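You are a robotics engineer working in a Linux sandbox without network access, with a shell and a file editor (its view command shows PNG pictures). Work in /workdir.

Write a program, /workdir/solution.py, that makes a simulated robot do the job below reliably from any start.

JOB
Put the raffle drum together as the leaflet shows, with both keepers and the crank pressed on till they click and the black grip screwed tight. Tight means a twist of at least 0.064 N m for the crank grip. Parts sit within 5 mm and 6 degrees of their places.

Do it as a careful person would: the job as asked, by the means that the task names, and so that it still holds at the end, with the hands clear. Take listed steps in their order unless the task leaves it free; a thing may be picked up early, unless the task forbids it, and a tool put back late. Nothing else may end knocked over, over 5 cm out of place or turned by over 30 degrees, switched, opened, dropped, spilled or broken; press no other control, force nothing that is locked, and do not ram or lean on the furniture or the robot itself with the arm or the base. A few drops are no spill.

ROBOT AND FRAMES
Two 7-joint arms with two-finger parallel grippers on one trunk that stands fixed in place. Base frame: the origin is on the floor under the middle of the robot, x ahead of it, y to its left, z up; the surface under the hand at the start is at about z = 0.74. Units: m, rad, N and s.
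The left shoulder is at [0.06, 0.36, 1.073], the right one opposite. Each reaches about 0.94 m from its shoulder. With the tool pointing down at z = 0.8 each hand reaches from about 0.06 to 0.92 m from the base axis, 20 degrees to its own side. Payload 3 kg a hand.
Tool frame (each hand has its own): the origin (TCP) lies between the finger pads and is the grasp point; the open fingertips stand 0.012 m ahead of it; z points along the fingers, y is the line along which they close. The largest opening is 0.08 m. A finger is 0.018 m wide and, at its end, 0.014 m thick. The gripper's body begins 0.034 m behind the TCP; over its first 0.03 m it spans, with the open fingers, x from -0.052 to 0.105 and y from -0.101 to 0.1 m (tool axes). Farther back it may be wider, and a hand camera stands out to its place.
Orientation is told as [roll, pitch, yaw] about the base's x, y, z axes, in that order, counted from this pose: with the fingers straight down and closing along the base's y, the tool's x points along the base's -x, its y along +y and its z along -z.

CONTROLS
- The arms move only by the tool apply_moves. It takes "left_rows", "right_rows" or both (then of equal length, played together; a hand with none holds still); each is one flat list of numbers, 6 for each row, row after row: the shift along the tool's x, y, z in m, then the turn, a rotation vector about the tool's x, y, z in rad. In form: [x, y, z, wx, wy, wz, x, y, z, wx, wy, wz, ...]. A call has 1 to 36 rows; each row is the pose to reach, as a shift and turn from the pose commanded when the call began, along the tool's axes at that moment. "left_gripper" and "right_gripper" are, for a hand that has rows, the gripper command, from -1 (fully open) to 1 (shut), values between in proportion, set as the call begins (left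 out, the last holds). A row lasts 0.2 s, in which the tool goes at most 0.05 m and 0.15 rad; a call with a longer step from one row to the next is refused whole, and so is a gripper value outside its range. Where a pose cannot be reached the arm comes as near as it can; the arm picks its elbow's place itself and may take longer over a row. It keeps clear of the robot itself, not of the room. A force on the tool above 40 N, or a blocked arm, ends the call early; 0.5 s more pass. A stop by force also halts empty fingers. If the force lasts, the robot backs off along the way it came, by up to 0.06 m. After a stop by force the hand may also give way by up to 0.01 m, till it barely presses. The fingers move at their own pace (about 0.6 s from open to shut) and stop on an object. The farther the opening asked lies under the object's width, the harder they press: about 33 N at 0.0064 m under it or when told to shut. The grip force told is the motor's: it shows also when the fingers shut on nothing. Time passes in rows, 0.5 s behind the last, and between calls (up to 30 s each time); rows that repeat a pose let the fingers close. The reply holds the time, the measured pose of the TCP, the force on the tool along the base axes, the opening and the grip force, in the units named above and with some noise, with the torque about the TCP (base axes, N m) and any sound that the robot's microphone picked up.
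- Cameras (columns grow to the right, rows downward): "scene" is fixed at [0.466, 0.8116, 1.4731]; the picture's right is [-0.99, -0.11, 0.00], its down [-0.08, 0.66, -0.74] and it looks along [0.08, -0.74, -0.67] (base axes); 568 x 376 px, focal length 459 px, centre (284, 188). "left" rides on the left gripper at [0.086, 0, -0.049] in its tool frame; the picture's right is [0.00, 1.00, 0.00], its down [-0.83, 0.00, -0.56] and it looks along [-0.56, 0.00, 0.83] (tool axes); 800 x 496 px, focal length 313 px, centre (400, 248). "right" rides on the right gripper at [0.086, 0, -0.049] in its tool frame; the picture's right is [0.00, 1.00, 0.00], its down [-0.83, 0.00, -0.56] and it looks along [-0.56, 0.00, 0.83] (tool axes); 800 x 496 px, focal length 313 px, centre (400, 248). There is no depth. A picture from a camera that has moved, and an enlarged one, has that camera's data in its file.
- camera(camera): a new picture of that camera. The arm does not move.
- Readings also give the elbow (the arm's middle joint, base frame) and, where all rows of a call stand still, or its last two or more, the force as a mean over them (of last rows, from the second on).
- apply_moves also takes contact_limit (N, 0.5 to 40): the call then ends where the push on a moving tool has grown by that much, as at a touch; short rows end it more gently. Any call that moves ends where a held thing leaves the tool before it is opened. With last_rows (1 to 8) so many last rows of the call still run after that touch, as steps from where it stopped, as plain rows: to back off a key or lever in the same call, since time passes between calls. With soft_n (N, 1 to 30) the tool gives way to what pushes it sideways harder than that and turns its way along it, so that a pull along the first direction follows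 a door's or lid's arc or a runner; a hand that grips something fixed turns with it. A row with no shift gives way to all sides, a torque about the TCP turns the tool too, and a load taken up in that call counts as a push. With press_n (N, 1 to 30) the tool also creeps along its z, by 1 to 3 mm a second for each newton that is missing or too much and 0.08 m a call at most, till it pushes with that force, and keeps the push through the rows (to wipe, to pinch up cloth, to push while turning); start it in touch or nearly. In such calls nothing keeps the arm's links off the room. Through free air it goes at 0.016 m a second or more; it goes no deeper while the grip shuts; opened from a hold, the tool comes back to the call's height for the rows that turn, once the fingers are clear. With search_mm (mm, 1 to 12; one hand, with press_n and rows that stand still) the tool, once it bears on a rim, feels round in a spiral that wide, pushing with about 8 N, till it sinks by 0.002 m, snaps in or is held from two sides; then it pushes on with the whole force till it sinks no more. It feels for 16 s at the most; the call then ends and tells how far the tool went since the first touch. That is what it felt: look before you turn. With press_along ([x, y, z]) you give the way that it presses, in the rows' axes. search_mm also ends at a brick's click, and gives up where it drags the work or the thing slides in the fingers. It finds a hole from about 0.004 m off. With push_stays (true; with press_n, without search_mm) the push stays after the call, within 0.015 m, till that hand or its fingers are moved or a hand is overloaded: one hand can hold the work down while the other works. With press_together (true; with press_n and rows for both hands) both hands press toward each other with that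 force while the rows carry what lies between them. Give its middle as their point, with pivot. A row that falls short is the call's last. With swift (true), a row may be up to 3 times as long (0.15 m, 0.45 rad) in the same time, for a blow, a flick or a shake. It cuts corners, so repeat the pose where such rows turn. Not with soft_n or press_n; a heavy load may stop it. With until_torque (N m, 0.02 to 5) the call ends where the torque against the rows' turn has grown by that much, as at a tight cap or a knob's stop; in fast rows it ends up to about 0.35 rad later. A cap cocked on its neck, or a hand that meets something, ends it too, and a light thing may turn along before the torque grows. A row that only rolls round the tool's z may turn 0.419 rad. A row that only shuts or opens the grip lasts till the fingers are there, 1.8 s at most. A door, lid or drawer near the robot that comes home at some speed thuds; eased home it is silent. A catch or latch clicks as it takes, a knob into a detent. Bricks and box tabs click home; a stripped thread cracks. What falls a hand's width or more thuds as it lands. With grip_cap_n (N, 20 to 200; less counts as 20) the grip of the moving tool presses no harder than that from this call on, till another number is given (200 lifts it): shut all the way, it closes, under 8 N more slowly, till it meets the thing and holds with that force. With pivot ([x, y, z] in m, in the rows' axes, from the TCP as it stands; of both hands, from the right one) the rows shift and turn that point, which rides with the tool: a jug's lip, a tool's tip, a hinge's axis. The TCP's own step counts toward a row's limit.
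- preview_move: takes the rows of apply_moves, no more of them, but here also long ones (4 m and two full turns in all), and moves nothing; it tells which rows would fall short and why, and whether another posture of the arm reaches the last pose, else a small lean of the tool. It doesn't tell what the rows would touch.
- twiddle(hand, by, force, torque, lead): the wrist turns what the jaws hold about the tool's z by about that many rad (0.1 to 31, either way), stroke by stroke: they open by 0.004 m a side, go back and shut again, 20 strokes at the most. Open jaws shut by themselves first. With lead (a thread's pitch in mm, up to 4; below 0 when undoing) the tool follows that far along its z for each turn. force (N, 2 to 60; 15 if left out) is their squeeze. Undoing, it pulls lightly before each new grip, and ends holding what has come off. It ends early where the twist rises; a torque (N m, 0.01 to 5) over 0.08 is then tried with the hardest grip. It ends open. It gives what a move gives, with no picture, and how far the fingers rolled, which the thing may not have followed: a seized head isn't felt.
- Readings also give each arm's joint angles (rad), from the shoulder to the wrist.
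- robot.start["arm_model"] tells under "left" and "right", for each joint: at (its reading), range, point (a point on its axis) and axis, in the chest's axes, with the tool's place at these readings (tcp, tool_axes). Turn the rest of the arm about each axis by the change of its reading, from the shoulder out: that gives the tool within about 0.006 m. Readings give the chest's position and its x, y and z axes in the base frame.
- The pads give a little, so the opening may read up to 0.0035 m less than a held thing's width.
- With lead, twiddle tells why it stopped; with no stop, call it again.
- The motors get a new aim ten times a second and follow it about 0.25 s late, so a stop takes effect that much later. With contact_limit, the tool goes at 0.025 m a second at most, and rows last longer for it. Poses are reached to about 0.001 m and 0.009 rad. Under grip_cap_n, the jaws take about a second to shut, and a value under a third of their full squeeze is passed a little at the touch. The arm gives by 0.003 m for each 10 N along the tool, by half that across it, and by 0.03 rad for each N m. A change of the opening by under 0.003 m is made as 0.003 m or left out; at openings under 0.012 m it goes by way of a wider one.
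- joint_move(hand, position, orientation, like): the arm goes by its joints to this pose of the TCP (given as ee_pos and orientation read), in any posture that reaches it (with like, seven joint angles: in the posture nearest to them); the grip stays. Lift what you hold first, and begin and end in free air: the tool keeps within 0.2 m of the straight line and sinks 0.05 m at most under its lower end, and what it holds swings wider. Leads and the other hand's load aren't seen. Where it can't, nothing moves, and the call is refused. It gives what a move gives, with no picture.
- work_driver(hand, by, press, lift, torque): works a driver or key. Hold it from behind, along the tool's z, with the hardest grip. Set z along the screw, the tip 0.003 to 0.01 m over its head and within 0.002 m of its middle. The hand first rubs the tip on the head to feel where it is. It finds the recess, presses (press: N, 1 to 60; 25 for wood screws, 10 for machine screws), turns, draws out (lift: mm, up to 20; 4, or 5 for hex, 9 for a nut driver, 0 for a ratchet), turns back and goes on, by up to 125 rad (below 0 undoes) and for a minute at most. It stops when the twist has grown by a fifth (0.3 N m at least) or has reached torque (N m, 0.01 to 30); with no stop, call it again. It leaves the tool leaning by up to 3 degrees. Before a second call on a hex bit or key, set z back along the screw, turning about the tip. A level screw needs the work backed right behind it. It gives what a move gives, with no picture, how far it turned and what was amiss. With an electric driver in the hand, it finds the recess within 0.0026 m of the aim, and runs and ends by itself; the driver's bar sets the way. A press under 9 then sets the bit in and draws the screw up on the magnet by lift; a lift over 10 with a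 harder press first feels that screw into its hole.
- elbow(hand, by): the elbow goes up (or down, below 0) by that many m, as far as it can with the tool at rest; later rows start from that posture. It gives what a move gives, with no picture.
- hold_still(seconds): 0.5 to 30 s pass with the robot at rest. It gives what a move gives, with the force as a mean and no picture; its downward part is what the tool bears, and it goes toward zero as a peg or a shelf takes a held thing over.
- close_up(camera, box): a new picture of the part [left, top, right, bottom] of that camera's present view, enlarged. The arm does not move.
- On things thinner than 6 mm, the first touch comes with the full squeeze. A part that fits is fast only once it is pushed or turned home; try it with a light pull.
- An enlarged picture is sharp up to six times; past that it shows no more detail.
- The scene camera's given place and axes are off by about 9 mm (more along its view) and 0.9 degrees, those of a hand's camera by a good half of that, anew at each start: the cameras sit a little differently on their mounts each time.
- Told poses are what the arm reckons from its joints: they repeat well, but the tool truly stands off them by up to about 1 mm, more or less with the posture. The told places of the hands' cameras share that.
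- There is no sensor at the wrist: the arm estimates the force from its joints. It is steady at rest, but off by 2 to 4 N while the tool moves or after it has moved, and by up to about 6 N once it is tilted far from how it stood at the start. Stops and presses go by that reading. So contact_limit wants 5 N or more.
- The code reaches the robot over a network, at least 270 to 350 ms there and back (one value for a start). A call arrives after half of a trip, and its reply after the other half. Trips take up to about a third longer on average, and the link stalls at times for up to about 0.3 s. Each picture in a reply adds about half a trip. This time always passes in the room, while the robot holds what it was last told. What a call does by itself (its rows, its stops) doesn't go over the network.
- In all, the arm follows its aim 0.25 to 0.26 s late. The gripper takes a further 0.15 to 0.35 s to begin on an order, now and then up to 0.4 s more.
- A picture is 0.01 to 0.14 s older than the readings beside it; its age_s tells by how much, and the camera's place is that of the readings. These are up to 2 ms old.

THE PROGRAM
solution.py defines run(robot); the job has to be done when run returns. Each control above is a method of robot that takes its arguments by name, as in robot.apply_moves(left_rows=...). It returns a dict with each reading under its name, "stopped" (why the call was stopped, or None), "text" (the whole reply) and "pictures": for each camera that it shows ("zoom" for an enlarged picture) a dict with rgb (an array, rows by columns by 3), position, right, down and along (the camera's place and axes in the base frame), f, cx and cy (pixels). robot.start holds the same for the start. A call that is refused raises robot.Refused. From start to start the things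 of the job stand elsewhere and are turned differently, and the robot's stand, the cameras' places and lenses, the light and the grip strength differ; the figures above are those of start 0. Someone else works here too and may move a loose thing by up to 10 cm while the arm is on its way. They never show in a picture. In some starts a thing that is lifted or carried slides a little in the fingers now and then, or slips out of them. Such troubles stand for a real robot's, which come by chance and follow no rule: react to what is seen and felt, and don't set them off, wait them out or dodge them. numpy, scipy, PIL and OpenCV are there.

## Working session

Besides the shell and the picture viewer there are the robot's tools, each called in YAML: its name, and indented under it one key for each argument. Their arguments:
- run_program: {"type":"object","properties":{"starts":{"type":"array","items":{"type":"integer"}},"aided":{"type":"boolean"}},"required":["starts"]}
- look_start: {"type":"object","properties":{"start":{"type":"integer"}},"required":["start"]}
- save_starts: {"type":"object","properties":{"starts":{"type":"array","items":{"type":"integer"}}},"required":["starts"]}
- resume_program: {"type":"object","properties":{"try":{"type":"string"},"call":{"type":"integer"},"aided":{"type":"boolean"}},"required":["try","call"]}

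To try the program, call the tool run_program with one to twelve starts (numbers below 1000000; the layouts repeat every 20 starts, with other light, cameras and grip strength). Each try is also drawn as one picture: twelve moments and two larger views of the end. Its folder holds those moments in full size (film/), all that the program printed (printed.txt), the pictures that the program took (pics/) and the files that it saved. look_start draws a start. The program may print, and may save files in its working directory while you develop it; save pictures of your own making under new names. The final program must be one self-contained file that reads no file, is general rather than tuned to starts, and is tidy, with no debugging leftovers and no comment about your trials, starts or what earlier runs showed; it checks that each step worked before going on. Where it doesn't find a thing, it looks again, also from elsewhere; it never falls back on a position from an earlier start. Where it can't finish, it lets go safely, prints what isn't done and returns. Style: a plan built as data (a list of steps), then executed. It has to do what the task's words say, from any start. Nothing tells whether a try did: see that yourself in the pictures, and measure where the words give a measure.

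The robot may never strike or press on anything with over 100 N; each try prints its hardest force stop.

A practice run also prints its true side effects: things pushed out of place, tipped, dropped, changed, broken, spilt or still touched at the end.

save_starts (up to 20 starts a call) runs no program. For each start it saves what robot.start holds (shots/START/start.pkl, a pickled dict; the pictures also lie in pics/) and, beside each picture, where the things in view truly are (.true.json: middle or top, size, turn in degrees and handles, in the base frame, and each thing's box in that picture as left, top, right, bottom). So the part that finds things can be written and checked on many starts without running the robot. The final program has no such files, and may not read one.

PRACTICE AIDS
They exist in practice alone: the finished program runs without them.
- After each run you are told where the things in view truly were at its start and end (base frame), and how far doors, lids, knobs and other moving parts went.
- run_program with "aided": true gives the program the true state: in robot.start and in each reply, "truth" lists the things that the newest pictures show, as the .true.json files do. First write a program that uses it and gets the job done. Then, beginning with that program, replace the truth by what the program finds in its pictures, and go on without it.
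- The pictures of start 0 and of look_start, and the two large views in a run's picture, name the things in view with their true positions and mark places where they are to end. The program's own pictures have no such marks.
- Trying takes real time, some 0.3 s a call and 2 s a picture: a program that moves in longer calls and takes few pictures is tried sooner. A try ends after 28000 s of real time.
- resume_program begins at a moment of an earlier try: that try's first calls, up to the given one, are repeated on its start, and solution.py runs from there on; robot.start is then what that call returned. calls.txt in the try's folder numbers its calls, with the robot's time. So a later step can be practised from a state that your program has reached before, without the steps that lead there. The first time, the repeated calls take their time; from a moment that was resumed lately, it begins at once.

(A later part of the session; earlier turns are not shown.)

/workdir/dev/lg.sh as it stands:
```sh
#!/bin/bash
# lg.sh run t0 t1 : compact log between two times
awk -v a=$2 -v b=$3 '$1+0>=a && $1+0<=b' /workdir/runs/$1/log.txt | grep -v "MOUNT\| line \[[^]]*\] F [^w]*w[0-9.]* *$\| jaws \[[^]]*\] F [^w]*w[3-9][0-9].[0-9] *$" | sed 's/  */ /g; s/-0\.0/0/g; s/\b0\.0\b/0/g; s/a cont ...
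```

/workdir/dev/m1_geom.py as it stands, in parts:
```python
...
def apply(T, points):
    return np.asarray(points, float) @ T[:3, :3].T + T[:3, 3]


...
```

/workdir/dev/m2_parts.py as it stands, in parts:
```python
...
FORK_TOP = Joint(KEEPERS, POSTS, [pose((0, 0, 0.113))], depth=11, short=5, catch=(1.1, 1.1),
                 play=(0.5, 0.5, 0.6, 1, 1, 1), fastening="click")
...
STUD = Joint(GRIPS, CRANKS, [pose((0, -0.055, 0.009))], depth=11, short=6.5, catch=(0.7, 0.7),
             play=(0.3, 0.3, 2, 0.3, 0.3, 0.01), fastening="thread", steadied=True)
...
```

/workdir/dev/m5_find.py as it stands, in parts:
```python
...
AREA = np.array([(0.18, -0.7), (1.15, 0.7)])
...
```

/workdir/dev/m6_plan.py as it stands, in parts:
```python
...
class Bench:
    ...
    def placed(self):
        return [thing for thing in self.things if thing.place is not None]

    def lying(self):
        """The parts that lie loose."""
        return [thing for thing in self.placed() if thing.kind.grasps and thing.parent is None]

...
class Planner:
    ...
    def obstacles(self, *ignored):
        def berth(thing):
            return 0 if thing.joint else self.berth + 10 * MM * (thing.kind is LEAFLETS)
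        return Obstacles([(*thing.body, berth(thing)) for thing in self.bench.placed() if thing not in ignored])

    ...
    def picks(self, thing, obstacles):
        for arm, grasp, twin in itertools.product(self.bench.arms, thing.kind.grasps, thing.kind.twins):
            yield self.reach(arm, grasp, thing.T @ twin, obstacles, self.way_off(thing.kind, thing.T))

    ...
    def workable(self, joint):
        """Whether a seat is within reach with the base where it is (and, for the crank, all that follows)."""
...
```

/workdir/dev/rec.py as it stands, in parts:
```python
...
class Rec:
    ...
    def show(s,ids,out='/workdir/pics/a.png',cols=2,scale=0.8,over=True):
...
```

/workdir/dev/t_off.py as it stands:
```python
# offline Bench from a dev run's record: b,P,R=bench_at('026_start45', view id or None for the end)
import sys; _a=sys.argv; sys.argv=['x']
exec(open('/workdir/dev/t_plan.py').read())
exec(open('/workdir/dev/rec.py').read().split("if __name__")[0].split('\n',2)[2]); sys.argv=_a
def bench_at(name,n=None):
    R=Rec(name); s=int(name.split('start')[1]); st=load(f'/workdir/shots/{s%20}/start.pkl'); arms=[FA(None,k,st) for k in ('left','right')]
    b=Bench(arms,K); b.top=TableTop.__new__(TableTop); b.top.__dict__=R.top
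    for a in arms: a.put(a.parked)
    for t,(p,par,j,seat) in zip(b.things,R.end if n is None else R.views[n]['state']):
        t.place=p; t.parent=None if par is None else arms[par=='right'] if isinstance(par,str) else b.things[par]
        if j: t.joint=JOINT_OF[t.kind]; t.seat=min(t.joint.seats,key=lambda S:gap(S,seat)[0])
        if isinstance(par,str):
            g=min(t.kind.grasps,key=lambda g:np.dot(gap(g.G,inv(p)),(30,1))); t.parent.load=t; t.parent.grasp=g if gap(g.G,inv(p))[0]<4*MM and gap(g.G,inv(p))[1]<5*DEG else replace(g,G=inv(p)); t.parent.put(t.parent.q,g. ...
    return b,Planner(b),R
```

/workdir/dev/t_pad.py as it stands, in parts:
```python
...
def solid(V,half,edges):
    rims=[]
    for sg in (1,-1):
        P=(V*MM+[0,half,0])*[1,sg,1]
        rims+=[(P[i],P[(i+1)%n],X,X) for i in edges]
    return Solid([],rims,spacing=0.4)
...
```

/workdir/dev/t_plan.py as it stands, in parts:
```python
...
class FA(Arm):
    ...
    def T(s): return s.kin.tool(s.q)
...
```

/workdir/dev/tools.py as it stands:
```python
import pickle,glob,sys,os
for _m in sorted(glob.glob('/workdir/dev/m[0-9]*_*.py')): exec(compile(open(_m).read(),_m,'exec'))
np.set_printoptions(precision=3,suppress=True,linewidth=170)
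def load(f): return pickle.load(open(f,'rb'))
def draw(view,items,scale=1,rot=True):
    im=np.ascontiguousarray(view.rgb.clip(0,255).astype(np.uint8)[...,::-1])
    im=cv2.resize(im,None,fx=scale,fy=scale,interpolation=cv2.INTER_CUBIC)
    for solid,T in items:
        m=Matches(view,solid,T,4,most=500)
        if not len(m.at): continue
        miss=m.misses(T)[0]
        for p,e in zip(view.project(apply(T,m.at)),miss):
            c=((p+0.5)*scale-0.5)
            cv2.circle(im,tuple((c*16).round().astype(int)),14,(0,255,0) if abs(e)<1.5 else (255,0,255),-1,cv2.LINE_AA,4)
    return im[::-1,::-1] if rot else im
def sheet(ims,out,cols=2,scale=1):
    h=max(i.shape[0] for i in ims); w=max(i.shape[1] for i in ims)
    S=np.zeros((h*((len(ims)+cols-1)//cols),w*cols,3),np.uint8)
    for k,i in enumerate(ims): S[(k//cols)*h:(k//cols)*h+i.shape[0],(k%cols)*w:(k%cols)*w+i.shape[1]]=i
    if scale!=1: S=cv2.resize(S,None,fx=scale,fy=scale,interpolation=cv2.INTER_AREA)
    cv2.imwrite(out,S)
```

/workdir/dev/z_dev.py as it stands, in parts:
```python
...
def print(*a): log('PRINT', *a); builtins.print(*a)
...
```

```bash
cd /workdir; W=150 dev/lg.sh 028_start85 509 900 | grep -v "^ *[0-9.]* *\. [lr] line" | head -90
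```

```text
 509.3 SEAT keeper right g[0] c0.6 at[0.67, 002, 0.88]
 513.5 load keeper 56 0.98 0.98 [-0.2 -0.4 0 | -0.1 0 -0.3] vs grasp [-0.4 -0.4 -0.3 | -0.1 0 -0.3] 
 513.5 sight base [56] 0.97/0.06 [0 -1.0 0.1 | 0 0 -0.1] 
 513.5 sight post [56] 0.99/0.47 [-0.1 -0.9 -0.1 | 0 1.2 0.1] seat[0.3 -1.0 0.2 | -0.1 0.9 0]
 513.5 height 62.1
 517.7 . r touch [-0.3 -0.1 -0.6 | 0.1 0.3 0] F [-0.5, 0, 0.2] w35.3 
 517.7 load keeper 57 0.99 0.99 [0.1 0 0 | -0.2 -0.1 -0.1] vs grasp [-0.4 -0.4 -0.3 | -0.2 0 -0.4] 
 517.7 sight base [56, 57] 0.96/0.06 [0 -0.9 0 | 0 0 -0.2] 
 517.7 sight post [56, 57] 0.96/0.47 [0.2 -0.1 0.1 | 0 0 0.1] seat[0.5 -1.1 0.3 | -0.1 0.9 0.1]
 517.7 height 19.5
 520.9 . r touch [-0.1 0.1 0.1 | -0.1 0.2 0] F [0.6, 0.6, -0.6] w35.3 
 524.9 . r touch [0.3 -0.1 -4.5 | 0.2 -0.2 0] F [-0.3, 1.3, 0.7] w35.3 stopped in row 11 (right hand): the force on the tool changed by as mu 
 524.9 height 1.5
 524.9 PRESS_HOME right [ 0. -0. -1.] 0
 539.5 sight base [58] 0.97/0.07 [0 -0.9 0.1 | 0 0 -0.1] 
 539.5 sight post [58] 0.95/0.25 [-0.4 0.3 0 | 0.1 0.3 -0.2] seat[0 -0.7 0.3 | 0 1.2 -0.2]
 539.5 sight keeper [58] 0.98/1.00 [-0.3 0.2 0.2 | 0 -0.5 0.1] seat[-0.3 0.2 0.2 | 0 -0.5 0.1]
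 539.5 SURVEY
 571.3 sight leaflet [59, 61, 63, 65] 0.81/0.54 [-0.3 -0.3 0.3 | 0 0 0] 
 571.3 sight base [59, 61, 63, 65] 0.98/0.56 [-0.3 0.8 1.8 | 0 0 -0.3] 
 571.3 sight drum [60, 62, 64, 66] 0.93/0.89 [-0.4 -0.3 -0.4 | 8.9 -0.2 0] seat[0.3 -0.5 -0.7 | 9.1 0 -0.1]
 571.3 roll [923.0, -639.0, -463.0, -410.0, -225.0, -375.0]
 571.3 sight post [60, 62, 64, 66] 0.80/0.56 [-0.3 0.2 -0.3 | 0 -1.0 0.3] seat[-0.1 0.3 -0.1 | -0.1 -0.9 0.2]
 571.3 sight post [60, 62, 64, 66] 0.95/0.37 [-0.1 0.1 -0.4 | -0.2 -1.1 -0.1] seat[-0.1 -0.7 0 | -0.1 0.2 -0.3]
 571.3 sight sign [60, 62, 64, 66] 0.98/0.69 [-0.4 1.1 -0.2 | 0.5 -0.2 -0.1] seat[0.1 0.7 -0.1 | 0.2 -0.2 -0.1]
 571.3 sight sign rest [59, 61, 63, 65] 0.96/1.00 [-0.4 0.2 0.3 | 0 0 -0.2] 
 571.3 sight crank [59, 61, 63, 65] 0.94/1.00 [0.1 0 -0.1 | 0 0 0.4] 
 571.3 sight grip [59, 61, 63, 65] 0.86/1.00 [0.2 -0.1 0.1 | -0.1 0 0] 
 571.3 sight keeper [60, 62, 64, 66] 0.89/1.00 [0.6 -0.2 0 | 0 -0.4 -0.3] seat[0.4 -0.3 -0.5 | 0.3 0.2 -0.6]
 571.3 sight keeper [60, 62, 64, 66] 0.97/1.00 [0.4 -0.1 -0.4 | -0.2 0 0.2] seat[0.1 0.1 -0.2 | -0.2 -0.5 0.3]
 571.3 MAKE_ROOM crank
 571.3 BRING crank
 571.3 PICK crank left g[0] c0.9 at[0.459, -0.178, 0.742]
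 571.3 TAKE crank left g[0] c0.9 at[0.459, -0.178, 0.742]
 586.2 sight crank [67] 0.86/1.00 [0.3 1.8 -0.8 | 0 0 -0.3] 
 586.2 sight crank [67] 0.86/1.00 [0 -0.1 -0.2 | 0 0 0] 
 591.5 . l touch [-0.4 -0.1 -0.3 | 0.2 0.1 0.2] F [0.5, 1.2, 0.9] w33.4 
 591.5 sight crank [68] 0.85/0.97 [0.1 0 -0.3 | 0 0 -0.2] 
 591.5 sight crank [67, 68] 0.84/1.00 [0 -0.2 -0.1 | 0 0 0] 
 593.2 . l touch [-0.3 -0.2 0.2 | 0.2 0.1 0] F [-0.4, 0.8, 0.5] w33.4 
 594.6 . l jaws [-0.2 -0.2 -0.1 | 0.2 0.1 0] F [-0.4, 0.9, 0.8] w19.0 
 596.5 PUT crank left g[0] c0.5 at[0.44, 0.191, 0.741]
 604.5 load crank 69 0.78 0.78 [-0.4 0 0 | -0.1 0 0.2] vs grasp [-0.2 0 0.1 | -0.1 0 0.2] 
 608.9 . l touch [-0.2 0.3 -0.4 | -0.2 -0.1 0.1] F [-1.7, 1.4, 3.0] w19.0 
 610.9 . l touch [-0.1 -0.1 -0.4 | -0.2 -0.1 0.1] F [-0.5, 0.7, 1.5] w19.0 
 614.3 TAKE post left g[] c-28.6 at[0.486, 012, 0.768]
 626.3 . l touch [0.1 0.6 -0.5 | -0.2 0 0.1] F [-1.2, 1.6, 3.2] w75.2 
 627.8 . l touch [0.3 0.5 -0.5 | -0.2 0 0] F [-1.1, 1.6, 3.1] w75.2 
 635.2 . l touch [0.7 -0.8 -0.4 | 0.1 0.3 0.9] F [1.4, 6.1, 2.7] w31.5 
 639.0 SURVEY
 668.3 sight leaflet [72, 74, 76, 78] 0.79/0.61 [0 0.1 0.1 | 0 0 0] 
 668.3 sight base [72, 74, 76, 78] 0.44/0.52 [0.4 1.2 -0.1 | 0 0 0.7] 
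 668.3 sight drum [73, 75, 77, 79] 0.34/0.92 [-0.1 1.0 0.9 | 21.8 0 0] seat[0.2 0.3 0.3 | 30.9 0 0]
 668.3 roll [-428.0, -461.0, -431.0, -497.0, -323.0, -512.0]
 668.3 sight post [73, 75, 77, 79] 0.75/0.45 [2.3 -0.7 0.4 | 0 -0.1 -1.0] seat[2.3 -0.3 0.4 | -0.1 -1.0 -0.8]
 668.3 sight post [73, 75, 77, 79] 0.61/0.55 [-0.3 0.6 0 | 0.1 -1.4 0.3] seat[-0.4 -0.1 0 | 0 -1.2 0]
 668.3 sight sign [73, 75, 77, 79] 0.39/0.55 [-1.6 -0.9 0.2 | 1.5 -0.1 1.6] seat[-1.6 -0.1 0.1 | 1.7 -0.3 1.5]
 668.3 sight sign rest [72, 74, 76, 78] 0.96/1.00 [0 0.1 -0.3 | 0 0 -0.1] 
 668.3 sight crank [72, 74, 76, 78] 0.80/1.00 [0.5 -0.8 -1.7 | 0 0 -0.5] 
 668.3 sight grip [72, 74, 76, 78] 0.83/1.00 [-0.3 0.3 0.4 | 0.6 0 0.1] 
 668.3 sight keeper [73, 75, 77, 79] 0.80/1.00 [-1.7 0.7 -0.7 | 0.3 -1.2 -6.0] seat[-1.3 0.4 -1.3 | 0.6 -1.0 -6.6]
 668.3 sight keeper [73, 75, 77, 79] 0.49/0.82 [-0.9 0.1 -0.3 | 0.4 -0.1 1.4] seat[-0.8 0.2 -0.5 | 0.1 -0.6 1.7]
 668.3 on_a_seat base 0.00 False
 668.3 search base False False
 668.3 on_a_seat drum 0.00 False
 668.3 search drum [0.455, 0.518, 0.822] False
 668.3 on_a_seat sign 0.00 False
 668.3 search sign [0.505, 0.039, 0.772] False
 668.3 on_a_seat keeper 0.00 False
 668.3 search keeper [0.586, -0.107, 0.775] False
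 724.0 examine drum [80, 81, 82, 83] False
 757.4 examine sign [84, 85, 86, 87] False
 790.7 examine keeper [88, 89, 90, 91] ([0.595, 09, 0.761], [-0.36, -0.12, 0.92])
 790.7 BRING crank crank
 790.7 PICK crank left g[0] c0.5 at[0.441, 0.19, 0.739]
 790.7 TAKE crank left g[0] c0.5 at[0.441, 0.19, 0.739]
 811.2 sight crank [92] 0.68/1.00 [0.2 0.3 0.6 | 0 0 -0.2] 
 811.2 sight crank [92] 0.68/1.00 [0 0.3 0.4 | 0 0 0] 
 817.7 . l touch [0.2 -0.1 -0.1 | 0 0.2 -0.2] F [1.9, 0.3, 3.1] w33.4 
 817.7 sight crank [93] 0.70/0.90 [0 0.6 0.5 | 0 0 1.3] 
 817.7 sight crank [92, 93] 0.76/1.00 [0 -0.3 -0.2 | 0 0 -0.4] 
 819.9 . l touch [-0.2 -0.2 0.1 | 0 0.2 0.2] F [2.2, 0, 3.9] w33.4 
 821.3 . l jaws [-0.2 -0.2 0.1 | 0 0.2 0.2] F [2.3, 0, 3.9] w19.0 
 823.2 SEAT crank left g[0] c0.3 at[0.587, 0.08, 0.868]
 830.0 STEADY right crank
 830.0 TAKE post right g[] c2.2 at[0.497, 091, 0.769]
 847.5 . r touch [0.5 -0.1 0.5 | 0.1 -0.1 -0.2] F [-0.3, -0.2, 0.5] w75.6 
 849.0 . r touch [0.4 -0.2 0.5 | 0.1 -0.1 -0.2] F [-0.4, -0.2, 0.6] w75.6 
 850.9 load crank 96 0.73 0.73 [0 0 0 | 0 0 -0.3] vs grasp [0.2 0 -0.1 | 0 0 -0.3] 
 850.9 sight base [96] 0.45/0.20 [-0.7 -0.2 0 | 0 0 -0.4] 
```

```bash
cd /workdir; for r in 026_start41 026_start42 026_start43 026_start52 028_start84 028_start90 028_start95; do echo $r $(grep -o "fingers rolled[^']*" runs/$r/log.txt | cut -c1-40 | tr '\n' ';'); done; awk '/SEAT grip/{f=1} f' runs/028_start90/log.txt | grep -v "line \[" | sed 's/  */ /g; s/stopped in row.*/STOP/' | cut -c1-130 | head -48; cat dev/t_job.py
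```

```text
026_start41 fingers rolled: 14.399;fingers rolled: 0.035;
026_start42 fingers rolled: 13.998;fingers rolled: 0.035;
026_start43 fingers rolled: 14.207;fingers rolled: 0.035;
026_start52 fingers rolled: 14.207;fingers rolled: 0.035;
028_start84 fingers rolled: 14.224;fingers rolled: 0.035;
028_start90 fingers rolled: 14.207;fingers rolled: 0.035;
028_start95 fingers rolled: 14.207;fingers rolled: 0.035;
 644.0 SEAT grip right g[0] c0.4 at[0.65, -0.156, 0.919]
 652.7 STEADY left grip
 654.3 . l jaws [-0.2 0.3 -0.7 | 0.1 0.0 0.1] F [-0.6, 0.2, 0.3] w30.0 
 659.3 sight base [65] 0.96/0.10 [0.0 -0.6 0.3 | -0.0 0.0 -0.0] 
 659.3 sight drum [65] 0.79/0.90 [-1.4 0.9 -2.1 | -1.2 0.1 -0.0] seat[-4.0 -0.1 -0.1 | 177.7 0.1 0.1]
 659.3 sight base [65] 0.96/0.10 [0.0 -0.6 0.3 | -0.0 0.0 -0.0] 
 659.3 sight drum [65] 0.79/0.90 [0.0 0.0 0.0 | -0.0 -0.0 -0.0] seat[-4.0 -0.1 -0.1 | 177.7 0.1 0.1]
 666.3 . l touch [0.2 0.7 -0.3 | -0.1 -0.3 -0.1] F [0.8, -0.6, -0.2] w30.0 
 666.3 sight base [66] 1.00/0.10 [0.0 -0.2 0.2 | -0.0 0.0 -0.0] 
 666.3 sight drum [66] 0.83/0.72 [0.0 0.0 -0.3 | 1.2 0.1 -0.0] seat[-4.0 -0.1 0.1 | 178.9 0.2 0.2]
 666.3 sight base [65, 66] 1.00/0.10 [0.1 -0.3 0.4 | 0.0 0.0 0.0] 
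 666.3 sight drum [65, 66] 0.79/0.90 [-0.1 0.0 -0.1 | 0.0 -0.0 -0.1] seat[-4.1 -0.2 0.2 | 178.9 0.3 0.2]
 669.1 . l touch [-0.5 0.2 0.3 | 0.2 0.2 -0.1] F [0.1, 0.2, -0.5] w30.0 
 672.5 . l touch [-0.5 -0.1 -8.7 | 0.2 0.2 -0.1] F [0.0, 0.1, 0.7] w30.0 STOP
 674.0 sight base [67] 1.00/0.10 [0.0 -0.4 0.2 | -0.0 0.0 -0.1] 
 674.0 sight drum [67] 0.91/0.71 [1.0 -0.1 -0.0 | 0.4 0.0 0.1] seat[-3.1 -0.0 0.2 | 179.3 0.2 0.3]
 674.0 load grip 68 0.83 0.83 [-0.0 -0.1 0.0 | -0.3 0.0 0.4] vs grasp [0.2 -0.1 -0.1 | -0.3 0.0 0.4] 
 674.0 sight base [68] 0.00/0.00 [0.0 0.0 0.0 | 0.0 0.0 0.0] 
 674.0 sight drum [68] 0.61/0.06 [3.1 -0.1 0.3 | 3.2 -0.2 0.1] seat[-0.1 0.1 -0.0 | -177.4 -0.0 0.0]
 674.0 sight crank [68] 0.70/0.44 [0.0 0.9 -1.3 | -0.2 -0.6 -2.6] seat[0.7 0.9 0.0 | -0.0 0.0 -1.5]
 674.0 height 63.0
 680.4 . r touch [0.3 0.4 0.3 | -0.5 0.0 -0.1] F [-0.7, -1.6, -2.3] w23.5 
 680.4 load grip 69 0.83 0.83 [0.1 0.0 0.0 | -0.2 0.0 -0.0] vs grasp [0.3 -0.0 -0.1 | -0.5 0.0 0.4] 
 680.4 sight base [68, 69] 0.00/0.00 [0.0 0.0 0.0 | 0.0 0.0 0.0] 
 680.4 sight drum [68, 69] 0.72/0.06 [3.1 -0.0 0.3 | 3.3 -0.2 0.1] seat[-0.0 0.0 -0.0 | -177.4 -0.0 -0.0]
 680.4 sight crank [68, 69] 0.59/0.44 [-1.7 -1.3 -0.6 | 0.2 -0.1 4.2] seat[-1.1 -0.3 -0.6 | 0.1 -0.1 2.7]
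 680.4 height 19.4
 685.4 . r touch [-0.7 0.2 0.4 | -0.3 -0.2 0.4] F [-1.0, -1.2, -2.1] w23.5 
 688.2 . r touch [-0.3 -0.0 -15.3 | -0.4 0.0 0.2] F [-1.3, -2.1, -2.3] w23.5 STOP
 688.2 height 12.3
 692.5 . r touch [0.6 -0.2 -12.1 | 0.2 0.2 -0.3] F [-1.3, -2.0, -2.7] w23.5 STOP
 692.5 height 9.1
 697.0 . r touch [0.5 -0.0 -11.2 | 0.1 -0.3 0.2] F [-1.2, -3.0, -2.5] w23.5 STOP
 697.0 height 8.2
 701.3 . r touch [-0.6 -0.2 -11.9 | -0.3 0.1 -0.0] F [-1.6, -3.2, -2.9] w23.5 STOP
 701.3 height 8.9
 705.9 . r touch [0.0 -0.0 -10.8 | 0.4 -0.0 0.2] F [-1.2, -3.0, -3.1] w23.5 STOP
 705.9 height 7.8
 710.2 . r touch [0.5 -0.4 -11.6 | -0.3 -0.0 -0.5] F [-1.5, -1.9, -3.2] w23.5 STOP
 710.2 height 8.6
 714.7 . r touch [-0.3 -0.1 -11.3 | 0.2 0.1 0.1] F [-1.7, -3.3, -3.1] w23.5 STOP
 714.7 height 8.3
 719.1 . r touch [0.0 -0.4 -11.5 | 0.1 0.0 0.1] F [-1.6, -2.1, -2.2] w23.5 STOP
 719.1 height 8.5
 723.8 . r touch [-0.0 -0.4 -11.4 | 0.1 0.0 0.1] F [-1.2, -3.0, -2.0] w23.5 STOP
 723.8 height 8.4
 728.1 . r touch [-0.2 -0.4 -11.1 | -0.3 -0.2 0.1] F [-1.1, -3.1, -3.2] w23.5 STOP
 728.1 height 8.1
# the real Job on ideal arms and ideal sight. usage: t_job.py mode seeds...   mode: plain | move | drop
import sys; _a=sys.argv; sys.argv=['x']
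exec(open('/workdir/dev/t_plan.py').read()); sys.argv=_a
import types, traceback
class Rob:
    class Refused(Exception): pass
    def twiddle(s,**k): return dict(stopped='twist',text='')
def dls(k,T,q):
    for _ in range(25):
        A=k.tool(q); e=twist(inv(A)@T)
        if np.abs(e).max()<3e-4: return q
        J=np.array([twist(inv(A)@k.tool(q+1e-4*d))/1e-4 for d in np.eye(7)]).T
        w=np.minimum(q-k.low,k.high-q).clip(0.01,0.3)/0.3; Jw=J*w
        q=(q+w*(Jw.T@np.linalg.solve(Jw@Jw.T+1e-5*np.eye(6),e))).clip(k.low+0.02,k.high-0.02)
class IA(FA):
    def follow(s,poses,pace=0,touch=None):
        for T in poses:
            A=s.aim; n=int(np.ceil(max(*np.divide(gap(A,T),(0.025,0.15)),1)))
            for i in range(n):
                q=dls(s.kin,blend(A,T,(i+1)/n),s.q)
                if q is None: s.aim=s.T; raise Setback('short %s:%d %s %s'%(sys._getframe(1).f_code.co_name,sys._getframe(1).f_lineno,s.q.round(2),np.round(gap(s.T,T),3)))
                s.put(q)
            s.aim=T
        if sys._getframe(1).f_code.co_name=='press_home': s.clicks+=1
        return sys._getframe(1).f_code.co_name in('steady','touch_top','pull')
    def jaws(s,o): s.put(s.q,o or (s.grasp.width if s.grasp else 0))
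    def swing(s,q): s.put(q); s.aim=s.T
class IJ(Job):
    def survey(s):
        s.park(); s.hatch_is_known=True; s.bench.the(BASES).place[2,3]=TABLE
        for t,T in s.lost.items(): t.lay(T)
        s.lost={}
    def must_see(s,*a): pass
    def watch(s,arm,*a): return types.SimpleNamespace(camera=arm.T)
    def inspect(s): s.park()
def look(*a,**k): pass
def in_sight(*a): return False
def aim_at_guide(*a): pass
OUT=[]
def _t(name):
    f=getattr(Job,name)
    def g(s,*a,**k):
        m=next((x for x in a if isinstance(x,Move)),None)
        if name=='pick' and s.event and a[0].kind is s.event[1]:
            s.event[2]-=1
            if s.event[2]<0: s.happen(a[0],m)
        if name not in('pick','seat','hand_over') or m.cost>3: OUT.append(name[:4]+(':'+a[0].kind.name[0] if a and isinstance(a[0],Thing) else '')+('(%.0f)'%m.cost if m and m.cost>3 else ''))
        r=f(s,*a,**k)
        if name=='seat': OUT.append(a[0].kind.name[0].upper()+'|')
        return r
    setattr(IJ,name,g)
for n in 'pick hand_over put seat make_room set_down pull'.split():
    if hasattr(Job,n): _t(n)
def happen(s,t,m):
    mode,b,rng=s.event[0],s.bench,s.rng; s.event=None; base=b.the(BASES); j=JOINT_OF[t.kind]
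    host,seat=b.free_seats(j)[0]; goal=(host.T@seat)[:2,3]
    for _ in range(300):
        if mode=='move': a=rng.uniform(0,7); T=pose(np.r_[np.cos(a),np.sin(a),0]*rng.uniform(0.04,0.1))@t.T
        else:
            at=apply(t.T,t.kind.solid.centre)[:2]; at=at+(goal-at)*rng.uniform(0,1)+rng.normal(0,0.035,2)
            rests=t.kind.rests[t.kind is SIGNS:]
            T=pose((*at,TABLE),Z*rng.uniform(0,7))@rests[rng.integers(len(rests))]
            if BASE.distance(apply(inv(base.T),[(*at,TABLE+0.014)]))[0]<-0.003: T=pose(0.0262*Z)@T
        if all(clearance(t.kind.solid,T,*o.body,0.01)>(0.003 if mode=='move' else -0.0005) for o in b.placed() if o is not t and not(o.kind is RESTS and t.kind is SIGNS and mode=='move')) and (b.top.bare|(mode=='drop')&~b.top.clutter&grown(b.top.bare,3))[b.top.footprint([(t.kind.solid,T)])].all(): break
    if t.kind is SIGNS and mode=='move': b.the(RESTS).place=T@inv(SIGNS.rests[0])
    OUT.append('*%s%s*'%(t.kind.name,np.round(apply(inv(base.T)@T,t.kind.solid.centre)*1000).astype(int).tolist())); s.lost[t]=T; t.lay(None); s.hit=t
    raise Setback('event')
IJ.happen=happen
def job(mode,seed,kind=None):
    j=IJ.__new__(IJ); j.bench=b=mk(seed if mode=='plain' else seed%20); j.planner=Planner(b); j.hatch_is_known=j.grip_is_tight=False; j.lost={}
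    for a in b.arms: a.__class__=IA; a.robot=Rob(); a.aim=a.T
    j.rng=np.random.default_rng(seed); kinds=[POSTS,POSTS,SIGNS,DRUMS,KEEPERS,KEEPERS,CRANKS,GRIPS]; i=j.rng.integers(8)
    j.event=None if mode=='plain' else [mode,kinds[i],int(i in(1,5))]
    OUT[:]=[]; t0=time.time(); bad=0; ok=False
    while bad<3 and not ok:
        try:
            for st in PLAN: getattr(j,st.skill.__name__)(*st.arguments)
            ok=True
        except Setback as e:
            if str(e)!='event': bad+=1; OUT.append('!'+str(e).replace('found no way to','no')+'!')
        except Exception: OUT.append(traceback.format_exc()[-600:]); break
    print(seed,'ok' if ok and not bad else 'rough' if ok else 'FAIL',' '.join(OUT),'%.0fs'%(time.time()-t0),flush=True); return j
if sys.argv[0].endswith('t_job.py'):
    for s in sys.argv[2:]: job(sys.argv[1],int(s))
```

```bash
cd /workdir; ls runs/028_start90 | head -20; ls runs | tail -12; for r in 026_start41 026_start42 026_start43 026_start52 028_start84 028_start90 028_start95; do echo $r; awk '/INSPECT/{f=1} f' runs/$r/log.txt | grep "sight \(post\|drum\|crank\|grip\)" | head -5 | sed 's/.*sight \([a-z]*\).*seat/\1/' | tr '\n' ' '; echo; done
```

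```text
calls.txt
film
film.png
log.txt
pics
printed.txt
rec.pkl
solution.py
027_start75
027_start76
027_start77
027_start78
028_start84
028_start85
028_start89
028_start90
028_start94
028_start95
028_start96
028_start99
026_start41
drum[-2.5 0.3 1.0 | -1.4 0.0 0.2] post[-0.6 1.2 0.3 | 0.2 0.1 0.4] post[0.5 -0.8 -0.0 | 0.1 -0.8 0.1] crank[0.2 -0.3 0.2 | 0.2 0.0 0.8] grip[0.2 -0.1 -0.5 | 0.1 0.0 0.0] 
026_start42
drum[-3.0 -0.7 -0.0 | -0.4 -0.0 -0.0] post[0.4 0.2 0.0 | 0.3 0.2 0.1] post[0.3 0.1 -0.1 | 0.2 -1.4 0.1] crank[-0.7 0.9 -0.5 | 0.1 0.0 0.5] grip[-0.2 0.1 -0.1 | -0.0 -0.0 -0.0] 
026_start43
drum[-0.4 -0.3 0.2 | -0.4 0.1 0.1] post[-0.5 -0.2 0.3 | 0.1 -0.1 0.5] post[-0.3 0.6 0.2 | -0.1 -0.0 0.5] crank[0.2 0.2 0.2 | 0.2 0.0 0.9] grip[0.7 0.1 -0.1 | -0.0 0.2 0.0] 
026_start52
drum[-1.8 0.8 0.2 | -2.1 -0.1 0.0] post[0.6 1.1 -0.3 | -0.3 -0.1 0.3] post[-1.4 0.9 -0.1 | -0.0 -0.0 -0.3] crank[0.6 -1.8 -0.7 | 0.3 -0.0 -0.7] grip[0.4 0.1 -0.6 | -0.0 0.2 0.0] 
028_start84
drum[-0.6 0.7 -0.4 | 1.2 -0.0 0.1] post[0.4 -0.6 0.0 | -0.2 0.1 0.5] post[0.3 0.0 0.2 | 0.0 0.1 -0.8] crank[0.4 -0.0 0.3 | -0.0 0.0 -1.3] grip[0.2 0.1 -0.8 | -0.0 0.0 0.0] 
028_start90
drum[-1.6 0.1 0.1 | -1.9 0.1 -0.0] post[-0.4 -1.4 0.3 | -0.0 -0.1 -0.4] post[-0.8 -0.7 0.1 | -0.3 0.0 0.5] crank[0.3 -0.2 -0.3 | 0.1 0.1 -0.4] grip[-0.1 -0.2 -0.6 | 0.0 -0.0 -0.0] 
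028_start95
drum[-1.4 0.4 0.2 | -0.5 0.1 -0.1] post[0.3 -0.8 -0.4 | 0.2 0.1 -1.1] post[-0.1 -1.2 -0.1 | 0.2 -0.2 -0.3] crank[-0.6 -0.0 1.1 | -0.1 -0.0 0.0] grip[0.8 -0.3 -0.8 | 0.1 0.3 0.0] 
```

```bash
cd /workdir; cat dev/t_plan.py | head -60; cat dev/rec.py | head -40
```

```text
# planning-only walk through the job on surveyed layouts
exec(open('/workdir/dev/tools.py').read())
import time
cv2.setNumThreads(1)
K=[LEAFLETS,BASES,DRUMS,POSTS,POSTS,SIGNS,RESTS,CRANKS,GRIPS,KEEPERS,KEEPERS]
class FA(Arm):
    @property
    def T(s): return s.kin.tool(s.q)
    def put(s,q,w=None):
        s.readings[s.name+'_joint angles']=q
        if w is not None: s.readings[s.name+'_width']=w
def mk(s):
    st=load(f'/workdir/shots/{s%20}/start.pkl'); arms=[FA(None,n,st) for n in ('left','right')]
    b=Bench(arms,K); Ts,top=load(f'/workdir/dev/data/w{20+s%20}.pk')
    for t,T in zip(b.things,Ts): t.place=pose(MM*Z)@T
    b.top=TableTop.__new__(TableTop); b.top.__dict__=top; b.top.bare=~grown(~grown(b.top.bare,4),4)
    for a in arms: a.put(a.parked)
    if s>=20:
        rng=np.random.default_rng(s)
        for t in b.things:
            if t.kind in (LEAFLETS,SIGNS,RESTS): continue
            for _ in range(60):
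                c=pose(apply(t.T,t.kind.solid.centre)); a=rng.uniform(-np.pi,np.pi)*(1 if t.kind not in (POSTS,DRUMS) or s>=1000 else 0.1)
                T=pose((*rng.uniform(-0.06,0.06,2),0))@c@spin(Z,a)@inv(c)@t.T
                if b.top.space([o.body for o in b.things if o is not t])[b.top.footprint([(t.kind.solid,T)])].min()>0.018: t.place=T; break
    return b
def desc(m,kind): return '%s:%s%d(%.1f)'%(m.action[:4],m.arm.name[0].upper(),kind.grasps.index(m.grasp),m.cost)
def walk(s,ways=True):
    b=mk(s); P=Planner(b); out=[]; base=b.the(BASES); t00=time.time()
    def go(a,q,w):
        if ways:
            try:
                a.put(a.q,w); n=len(P.way(a,q))
                if n>3: out.append('way%d'%n)
            except Setback: out.append('NOWAY')
        a.put(q,w)
    def do(t,r,joint):
        for m in r:
            a=m.arm; o=b.other(a); out.append(desc(m,t.kind))
            if m.action!='hand_over': go(o,o.parked,None)
            if m.action=='pick': go(a,m.back,m.grasp.opening); a.put(m.lifted,m.grasp.width)
            elif m.action=='hand_over':
                go(o,m.detail.at,None); go(a,m.back,m.grasp.opening); a.put(m.at,m.grasp.width); o.put(m.detail.back,m.detail.grasp.opening); o.load=o.grasp=None
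            else: go(a,m.lifted,None); a.put(m.back,m.grasp.opening); a.load=a.grasp=None; t.parent=None; t.place=m.T
            if m.action in('pick','hand_over'): t.parent=a; t.place=inv(m.grasp.G); a.load=t; a.grasp=m.grasp
            if m.action=='seat': _,t.parent,t.seat=m.detail; t.place=t.seat; t.joint=joint
    blockers=P.in_the_way
    def aside(ts,zone):
        for t in ts:
            r=P.route(t,None,zone); out.append('ASIDE '+t.kind.name)
            if not r: out.append('FAIL'); continue
            do(t,r,None)
    ghost=[(j.part.solid,base.T@S) for j in (MORTISE,SLOT,FORKS) for S in j.seats]
    aside([t for t in blockers(ghost) if t.kind is not POSTS],ghost)
    for joint in (MORTISE,MORTISE,SLOT,FORKS,FORK_TOP,FORK_TOP,SQUARE,STUD):
        t0=time.time(); out.append('|'+joint.part.name)
        for _ in range(4):
            if P.ready(joint): break
            movable=[t for t in b.lying() if t.kind is not SIGNS]
            while (path:=P.base_path(joint,movable)):
# offline access to a dev run: R=Rec('023_start0'); R.view(i); R.bench(state)
exec(open('/workdir/dev/tools.py').read())
import json
class Tool:
    def __init__(s,T): s.T=T
class Rec:
    def __init__(s,d):
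        s.d=glob.glob(f'/workdir/runs/{d}')[0]; s.views,s.rec,s.top,s.end,s.readings=load(s.d+'/rec.pkl'); s.files=None; s.cache={}
    def file(s,i):
        if s.files is None: s.files=[(f[:-5]+'.png',json.load(open(f))) for f in sorted(glob.glob(s.d+'/pics/*.json'))]
        v=s.views[i]
        for f,j in s.files:
            if np.abs(np.array(j['position'])-v['pic']['position']).max()<3e-4 and abs(j['f']-v['pic']['f'])<1 and int(cv2.imread(f).astype(np.int64).sum())==v['sum']: return f
    def things(s,state,tools):
        T=[Thing(k) for k in KIT]; J={j.part.name:j for j in (MORTISE,SLOT,FORKS,FORK_TOP,SQUARE,STUD)}
        for t,(p,par,j,seat) in zip(T,state):
            t.place,t.joint,t.seat=p,j and J[j],seat
            t.parent=None if par is None else Tool(tools[par=='right']) if isinstance(par,str) else T[par]
        return T
    def at(s,i): return s.things(s.views[i]['state'],s.views[i]['tools'])
    def view(s,i,things=None):
        m=s.views[i]; things=things or s.at(i)
        if i not in s.cache: s.cache[i]=View(dict(m['pic'],rgb=cv2.imread(s.file(i))[...,::-1]),m['fix'])
        v=copy.copy(s.cache[i]); v.id=i
        v.scene={(n if k is None else things[k]):(globals()[name],T) for n,(k,name,T) in enumerate(m['scene'])}
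        return v
    def show(s,ids,out='/workdir/pics/a.png',cols=2,scale=0.8,over=True):
        ims=[]
        for i in ids:
            T=s.at(i); v=s.view(i,T); im=np.ascontiguousarray(v.rgb.clip(0,255).astype(np.uint8)[...,::-1])
            for kind,k,vs,st,P,sc in s.rec*over:
                if vs[-1]==i or (len(vs)>2 and i in vs):
                    u=v.onto(T[k]); P=v.tool@P if kind=='load' else P; m=Matches(u,KIT[k].solid,P,4,most=200)
                    if len(m.at):
                        for p,e in zip(v.project(apply(P,m.at)),m.misses(P)[0]): cv2.circle(im,tuple((p*16).round().astype(int)),16,(0,255,0) if abs(e)<1.5 else (255,0,255),-1,cv2.LINE_AA,4)
            im=np.ascontiguousarray(im[::-1,::-1]); cv2.putText(im,str(i),(5,25),0,0.8,(255,255,0),2); ims.append(im)
        if out: sheet(ims,out,cols,scale)
        return ims
if __name__=='__main__' and sys.argv[0].endswith('rec.py'):
    ids=list(map(int,sys.argv[2:])); Rec(sys.argv[1]).show(ids,cols=2 if len(ids)<5 else 3,scale=0.8 if len(ids)<5 else 0.6,over=not os.environ.get('RAW'))
```

```bash
cd /workdir; export OMP_NUM_THREADS=1 OPENBLAS_NUM_THREADS=1; grep -n "def plot" -A12 dev/t_plan.py; cat > /tmp/a.py <<'E'
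exec(open('/workdir/dev/t_off.py').read())
ims=[]
for r in ('028_start89','028_start99'):
    b,P,R=bench_at(r)
    top=b.top; im=np.full((*top.bare.shape,3),60,np.uint8); im[top.bare]=220; im[top.clutter]=(0,0,200)
    im=cv2.resize(im,None,fx=2,fy=2,interpolation=0)
    for t in b.placed():
        p=((apply(t.T,t.kind.solid.corners)[:,:2]-AREA[0])/top.CELL*2)[:,::-1].astype(np.int32); cv2.polylines(im,[cv2.convexHull(p)],True,(255,0,0),1)
    ims.append(im[::-1,::-1])
    for t in b.lying(): print(r,t.kind.name,t.T[:3,3].round(3),t.T[2,:3].round(2),[ (m.arm.name,t.kind.grasps.index(m.grasp)) for m in P.picks(t,P.obstacles(t)) if m])
    print([P.workable(j) for j in (FORK_TOP,STUD)])
cv2.imwrite('/workdir/pics/a.png',np.hstack(ims))
E
python3 /tmp/a.py; ls runs/028_start89/film | head -3
```

```text
88:def plot(b,res=0.002):
89-    im=np.zeros((*b.top.bare.shape,3),np.uint8); im[b.top.bare]=(90,110,90); im[b.top.clutter]=(60,60,140)
90-    im=cv2.resize(im,None,fx=2,fy=2,interpolation=cv2.INTER_NEAREST)
91-    for t in b.placed():
92-        for p in t.kind.solid.pieces:
93-            c=((apply(t.T,p.corners)[:,:2]-AREA[0])/0.002)[:,::-1].astype(np.int32)
94-            cv2.polylines(im,[cv2.convexHull(c)],True,(0,255,255) if t.joint else (255,255,255))
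95-    return im[:420,120:640][::-1,::-1]
028_start89 crank [ 0.364 -0.043  0.742] [ 0. -0.  1.] [('left', 0), ('left', 1), ('left', 2), ('left', 4), ('left', 5), ('left', 6), ('left', 7), ('left', 8), ('left', 9), ('right', 0), ('right', 1), ('right', 2), ('right', 4), ('right', 5), ('right', 6), ('right', 7), ('right', 8), ('right', 9)]
028_start89 grip [ 0.3   -0.126  0.75 ] [0.99 0.   0.1 ] [('left', 1), ('left', 2), ('left', 3), ('left', 4), ('left', 6), ('left', 7), ('left', 8), ('left', 9), ('left', 10), ('right', 2), ('right', 3), ('right', 4), ('right', 6), ('right', 7), ('right', 8), ('right', 9), ('right', 10)]
028_start89 keeper [0.397 0.385 0.739] [0. 0. 1.] []
[True, True]
028_start99 grip [ 0.666 -0.286  0.749] [0.99 0.   0.1 ] []
[False, False]
00_0s.png
01_63s.png
02_102s.png
```

View /workdir/pics/a.png

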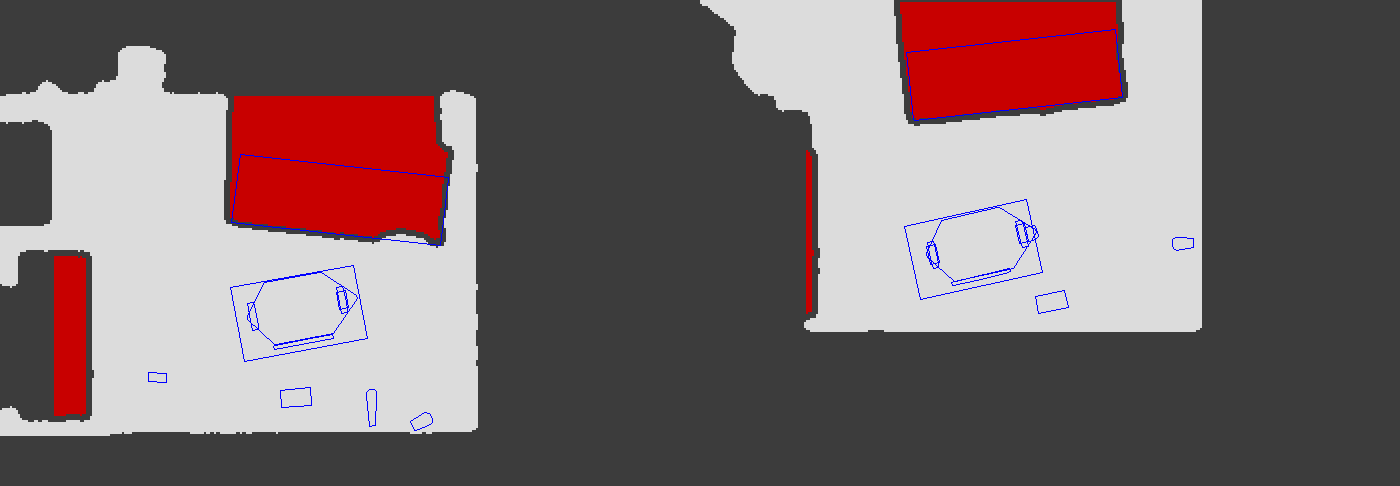

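```bash
cd /workdir; grep -n "MAKE_ROOM\|PRINT\|TAKE post\|sight grip\|search grip\|SEAT crank\|thud\|TURN" runs/028_start99/log.txt | sed 's/  */ /g' | cut -c1-120 | head -24
```

```text
13: 36.4 search grip [0.669, -0.285, 0.75] True
19: 36.4 TAKE post right g[5] c0.6 at[0.746, -0.127, 0.748]
33: 83.3 TAKE post left g[0] c0.7 at[0.618, 0.0, 0.94]
65: 133.3 TAKE post right g[5] c0.5 at[0.751, -0.217, 0.747]
79: 164.9 TAKE post left g[0] c0.7 at[0.618, 0.0, 0.94]
276: 426.7 sight grip [40, 42, 44, 46] 0.90/1.00 [-0.6 -3.6 -0.4 | 3.6 0.0 0.4] 
293: 450.2 SEAT crank right g[0] c0.6 at[0.689, -0.041, 0.867]
295: 458.4 TAKE post left g[] c1.7 at[0.703, 0.152, 0.766]
331: 499.9 MAKE_ROOM grip
332: 508.1 TAKE post left g[] c-3.3 at[0.69, -0.029, 0.767]
353: 571.6 sight grip [57, 59, 61, 63] 0.88/1.00 [-0.1 0.3 -0.4 | -0.2 0.0 -0.0] 
356: 571.6 MAKE_ROOM grip
357: 571.6 TAKE post left g[] c-3.3 at[0.704, -0.027, 0.767]
376: 631.8 sight grip [67, 69, 71, 73] 0.89/1.00 [-0.2 0.0 -0.3 | -0.2 0.0 -0.0] 
379: 631.8 MAKE_ROOM grip
380: 631.8 TAKE post right g[] c-3.3 at[0.717, -0.023, 0.767]
399: 692.9 sight grip [77, 79, 81, 83] 0.89/1.00 [-0.3 0.1 0.2 | 1.3 0.0 0.1] 
402: 692.9 MAKE_ROOM grip
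403: 692.9 TAKE post left g[] c-3.3 at[0.7, -0.027, 0.767]
422: 753.3 sight grip [87, 89, 91, 93] 0.89/1.00 [-0.1 0.2 -0.2 | -0.8 0.0 -0.1] 
425: 753.3 MAKE_ROOM grip
426: 753.3 TAKE post right g[] c-3.3 at[0.714, -0.023, 0.767]
445: 813.4 sight grip [97, 99, 101, 103] 0.88/1.00 [-0.1 0.1 0.1 | 0.9 0.0 0.1] 
448: 813.4 TURN_CRANK 3.141592653589793 0.20943951023931956
```

```bash
cd /workdir; for d in runs/02[4-8]_*; do awk -v d=${d#runs/} '/ (PICK|SEAT|HAND_OVER|PUT|SET_DOWN) /{ph=$2" "$3; t0=$1} /PICK/{tp=$1; pk=$0; sub(/.*at/,"",pk)} /slipped out/{printf "%s %s +%.0fs(pick+%.0f) from%s ", d, ph, $1-t0, $1-tp, pk; w=1} w&&/examine/{s=$0; sub(/.*\] \(/,"(",s); print s; w=0} END{if(w)print "?"}' $d/log.txt; done | cut -c1-170
```

```text
026_start43 PICK post +36s(pick+36) from[0.547, -0.142, 0.749] ([0.546, -0.141, 0.748], [1.0, -0.0, 0.0])
026_start44 PICK post +33s(pick+33) from[0.687, -0.15, 0.748] ([0.673, -0.146, 0.748], [1.0, 0.0, 0.0])
026_start45 SEAT drum +2s(pick+18) from[0.621, 0.236, 0.795] ([0.593, 0.239, 0.796], [-0.0, 0.0, 1.0])
026_start51 SEAT crank +6s(pick+28) from[0.503, -0.103, 0.74] ([0.584, -0.269, 0.753], [-1.0, 0.05, -0.02])
027_start65 HAND_OVER post +3s(pick+27) from[0.586, -0.286, 0.748] ([0.548, -0.125, 0.749], [1.0, 0.0, 0.0])
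027_start67 SEAT keeper +6s(pick+30) from[0.36, 0.262, 0.742] ([0.562, 0.26, 0.74], [-0.0, 0.0, 1.0])
027_start76 PICK post +39s(pick+39) from[0.478, -0.207, 0.748] ([0.475, -0.207, 0.748], [1.0, 0.0, 0.0])
027_start78 PICK sign +21s(pick+21) from[0.369, 0.141, 0.746]  261.4   examine sign [30, 31, 32, 33] False
028_start89 PICK sign +23s(pick+23) from[0.354, 0.107, 0.746] ([0.356, 0.108, 0.745], [0.0, 0.0, 1.0])
028_start96 HAND_OVER post +2s(pick+38) from[0.479, -0.207, 0.749] ?
```

```bash
cd /workdir; W=130 dev/lg.sh 027_start78 170 420 | grep -v "sight \(leaf\|base\|drum\|post\|crank\|grip\|keeper\)\| touch \[" | head -20; echo; awk '/slipped out/{f=1} f' runs/028_start96/log.txt | grep -v "line \[" | sed 's/  */ /g' | cut -c1-120 | head -18
```

```text
 170.5 load post 17 0.89 0.94 [0.9 0 -0.3 | 0.1 0.3 0.1] vs grasp [0.8 0 0 | 0.1 0.3 0.1] SLID2
 170.5 height 69.6
 174.6 load post 18 0.91 0.91 [0 0 0 | 0 0 -0.1] vs grasp [0.8 0 0 | 0.2 0.3 0] 
 174.6 height 27.1
 182.7 height 0.4
 186.0 BRING sign sign
 186.0 PICK sign right g[0] c0.4 at[0.369, 0.141, 0.746]
 190.3 TAKE sign right g[0] c0.4 at[0.369, 0.141, 0.746]
 191.9 . r jaws [0.2 -0.3 -0.2 | -0.1 0.1 -0.2] F [-0.3, -1.9, 0.1] w21.9 
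 197.2 sight sign [20] 0.96/1.00 [1.5 0.9 0.2 | 0 0 -0.1] 
 202.4 sight sign [20, 21] 0.95/1.00 [0.1 0 0.7 | 0 0 0] 
 205.4 . r jaws [-0.1 0 0 | -0.1 -0.1 0.1] F [0, -0.7, 0.2] w5.7 
 206.8 . r line [-0.2 0.2 12.4 | 0 -0.2 0.1] F [-0.5, -0.8, -1.0] w0.0 stopped in row 4 (right hand): the held thing left the tool
 206.8 PRINT Setback while trying to set the sign in its slot: the sign slipped out of the fingers.
 206.8 SURVEY
 235.7 on_a_seat sign 0.36 False
 235.7 search sign [0.369, 0.14, 0.746] True
 261.4 examine sign [30, 31, 32, 33] False
 298.0 on_a_seat sign 0.34 False
 298.0 search sign [0.366, 0.139, 0.745] True

 74.2 PRINT Setback while trying to stand both posts in the base: the post slipped out of the fingers.
 74.2 SURVEY
 77.3 . l swing [-1.2 0.1 -0.2 | 0.1 0.1 0.0] F [0.3, 0.4, -0.9] w0.0 ['heard: thud, thud'] 
 107.5 sight leaflet [6, 8, 10, 12] 0.78/0.81 [-0.3 0.1 -0.1 | -0.0 0.0 0.0] 
 107.5 sight base [6, 8, 10, 12] 0.97/1.00 [-0.2 0.0 0.3 | -0.0 0.0 0.0] 
 107.5 sight drum [6, 8, 10, 12] 0.87/1.00 [-0.1 0.2 0.3 | -0.0 0.0 0.1] 
 107.5 sight post [6, 8, 10, 12] 0.97/1.00 [0.3 -0.3 -0.1 | -0.0 0.0 -0.0] 
 107.5 sight sign [6, 8, 10, 12] 0.92/0.86 [-0.4 0.0 0.2 | 0.0 0.0 0.0] 
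 107.5 sight crank [6, 8, 10, 12] 0.91/1.00 [0.2 0.1 0.2 | 0.0 -0.0 -0.2] 
 107.5 sight grip [6, 8, 10, 12] 0.21/1.00 [-0.1 5.9 -0.3 | 4.0 -0.0 0.4] 
 107.5 sight keeper [6, 8, 10, 12] 0.91/1.00 [-0.1 -0.0 0.2 | -0.0 0.0 -0.1] 
 107.5 sight keeper [6, 8, 10, 12] 0.90/1.00 [-0.0 -0.1 0.4 | 0.0 0.0 -0.6] 
 107.5 on_a_seat post 0.31 False
 107.5 search post [0.411, -0.129, 0.749] True
 107.5 on_a_seat grip 0.00 False
 107.5 Traceback (most recent call last):
 File "solution.py", line 2211, in run
 try: _run(robot)
```

```bash
cd /workdir; export OMP_NUM_THREADS=1 OPENBLAS_NUM_THREADS=1; cat > /tmp/a.py <<'E'
exec(open('/workdir/dev/t_off.py').read())
R=Rec('028_start96'); n=len(R.views); print(n)
ims=R.show([2,n-4],out=None,over=False)+Rec('027_start78').show([30,32],out=None,over=False)
sheet(ims,'/workdir/pics/a.png',2,0.8)
E
python3 /tmp/a.py
```

```text
14
```

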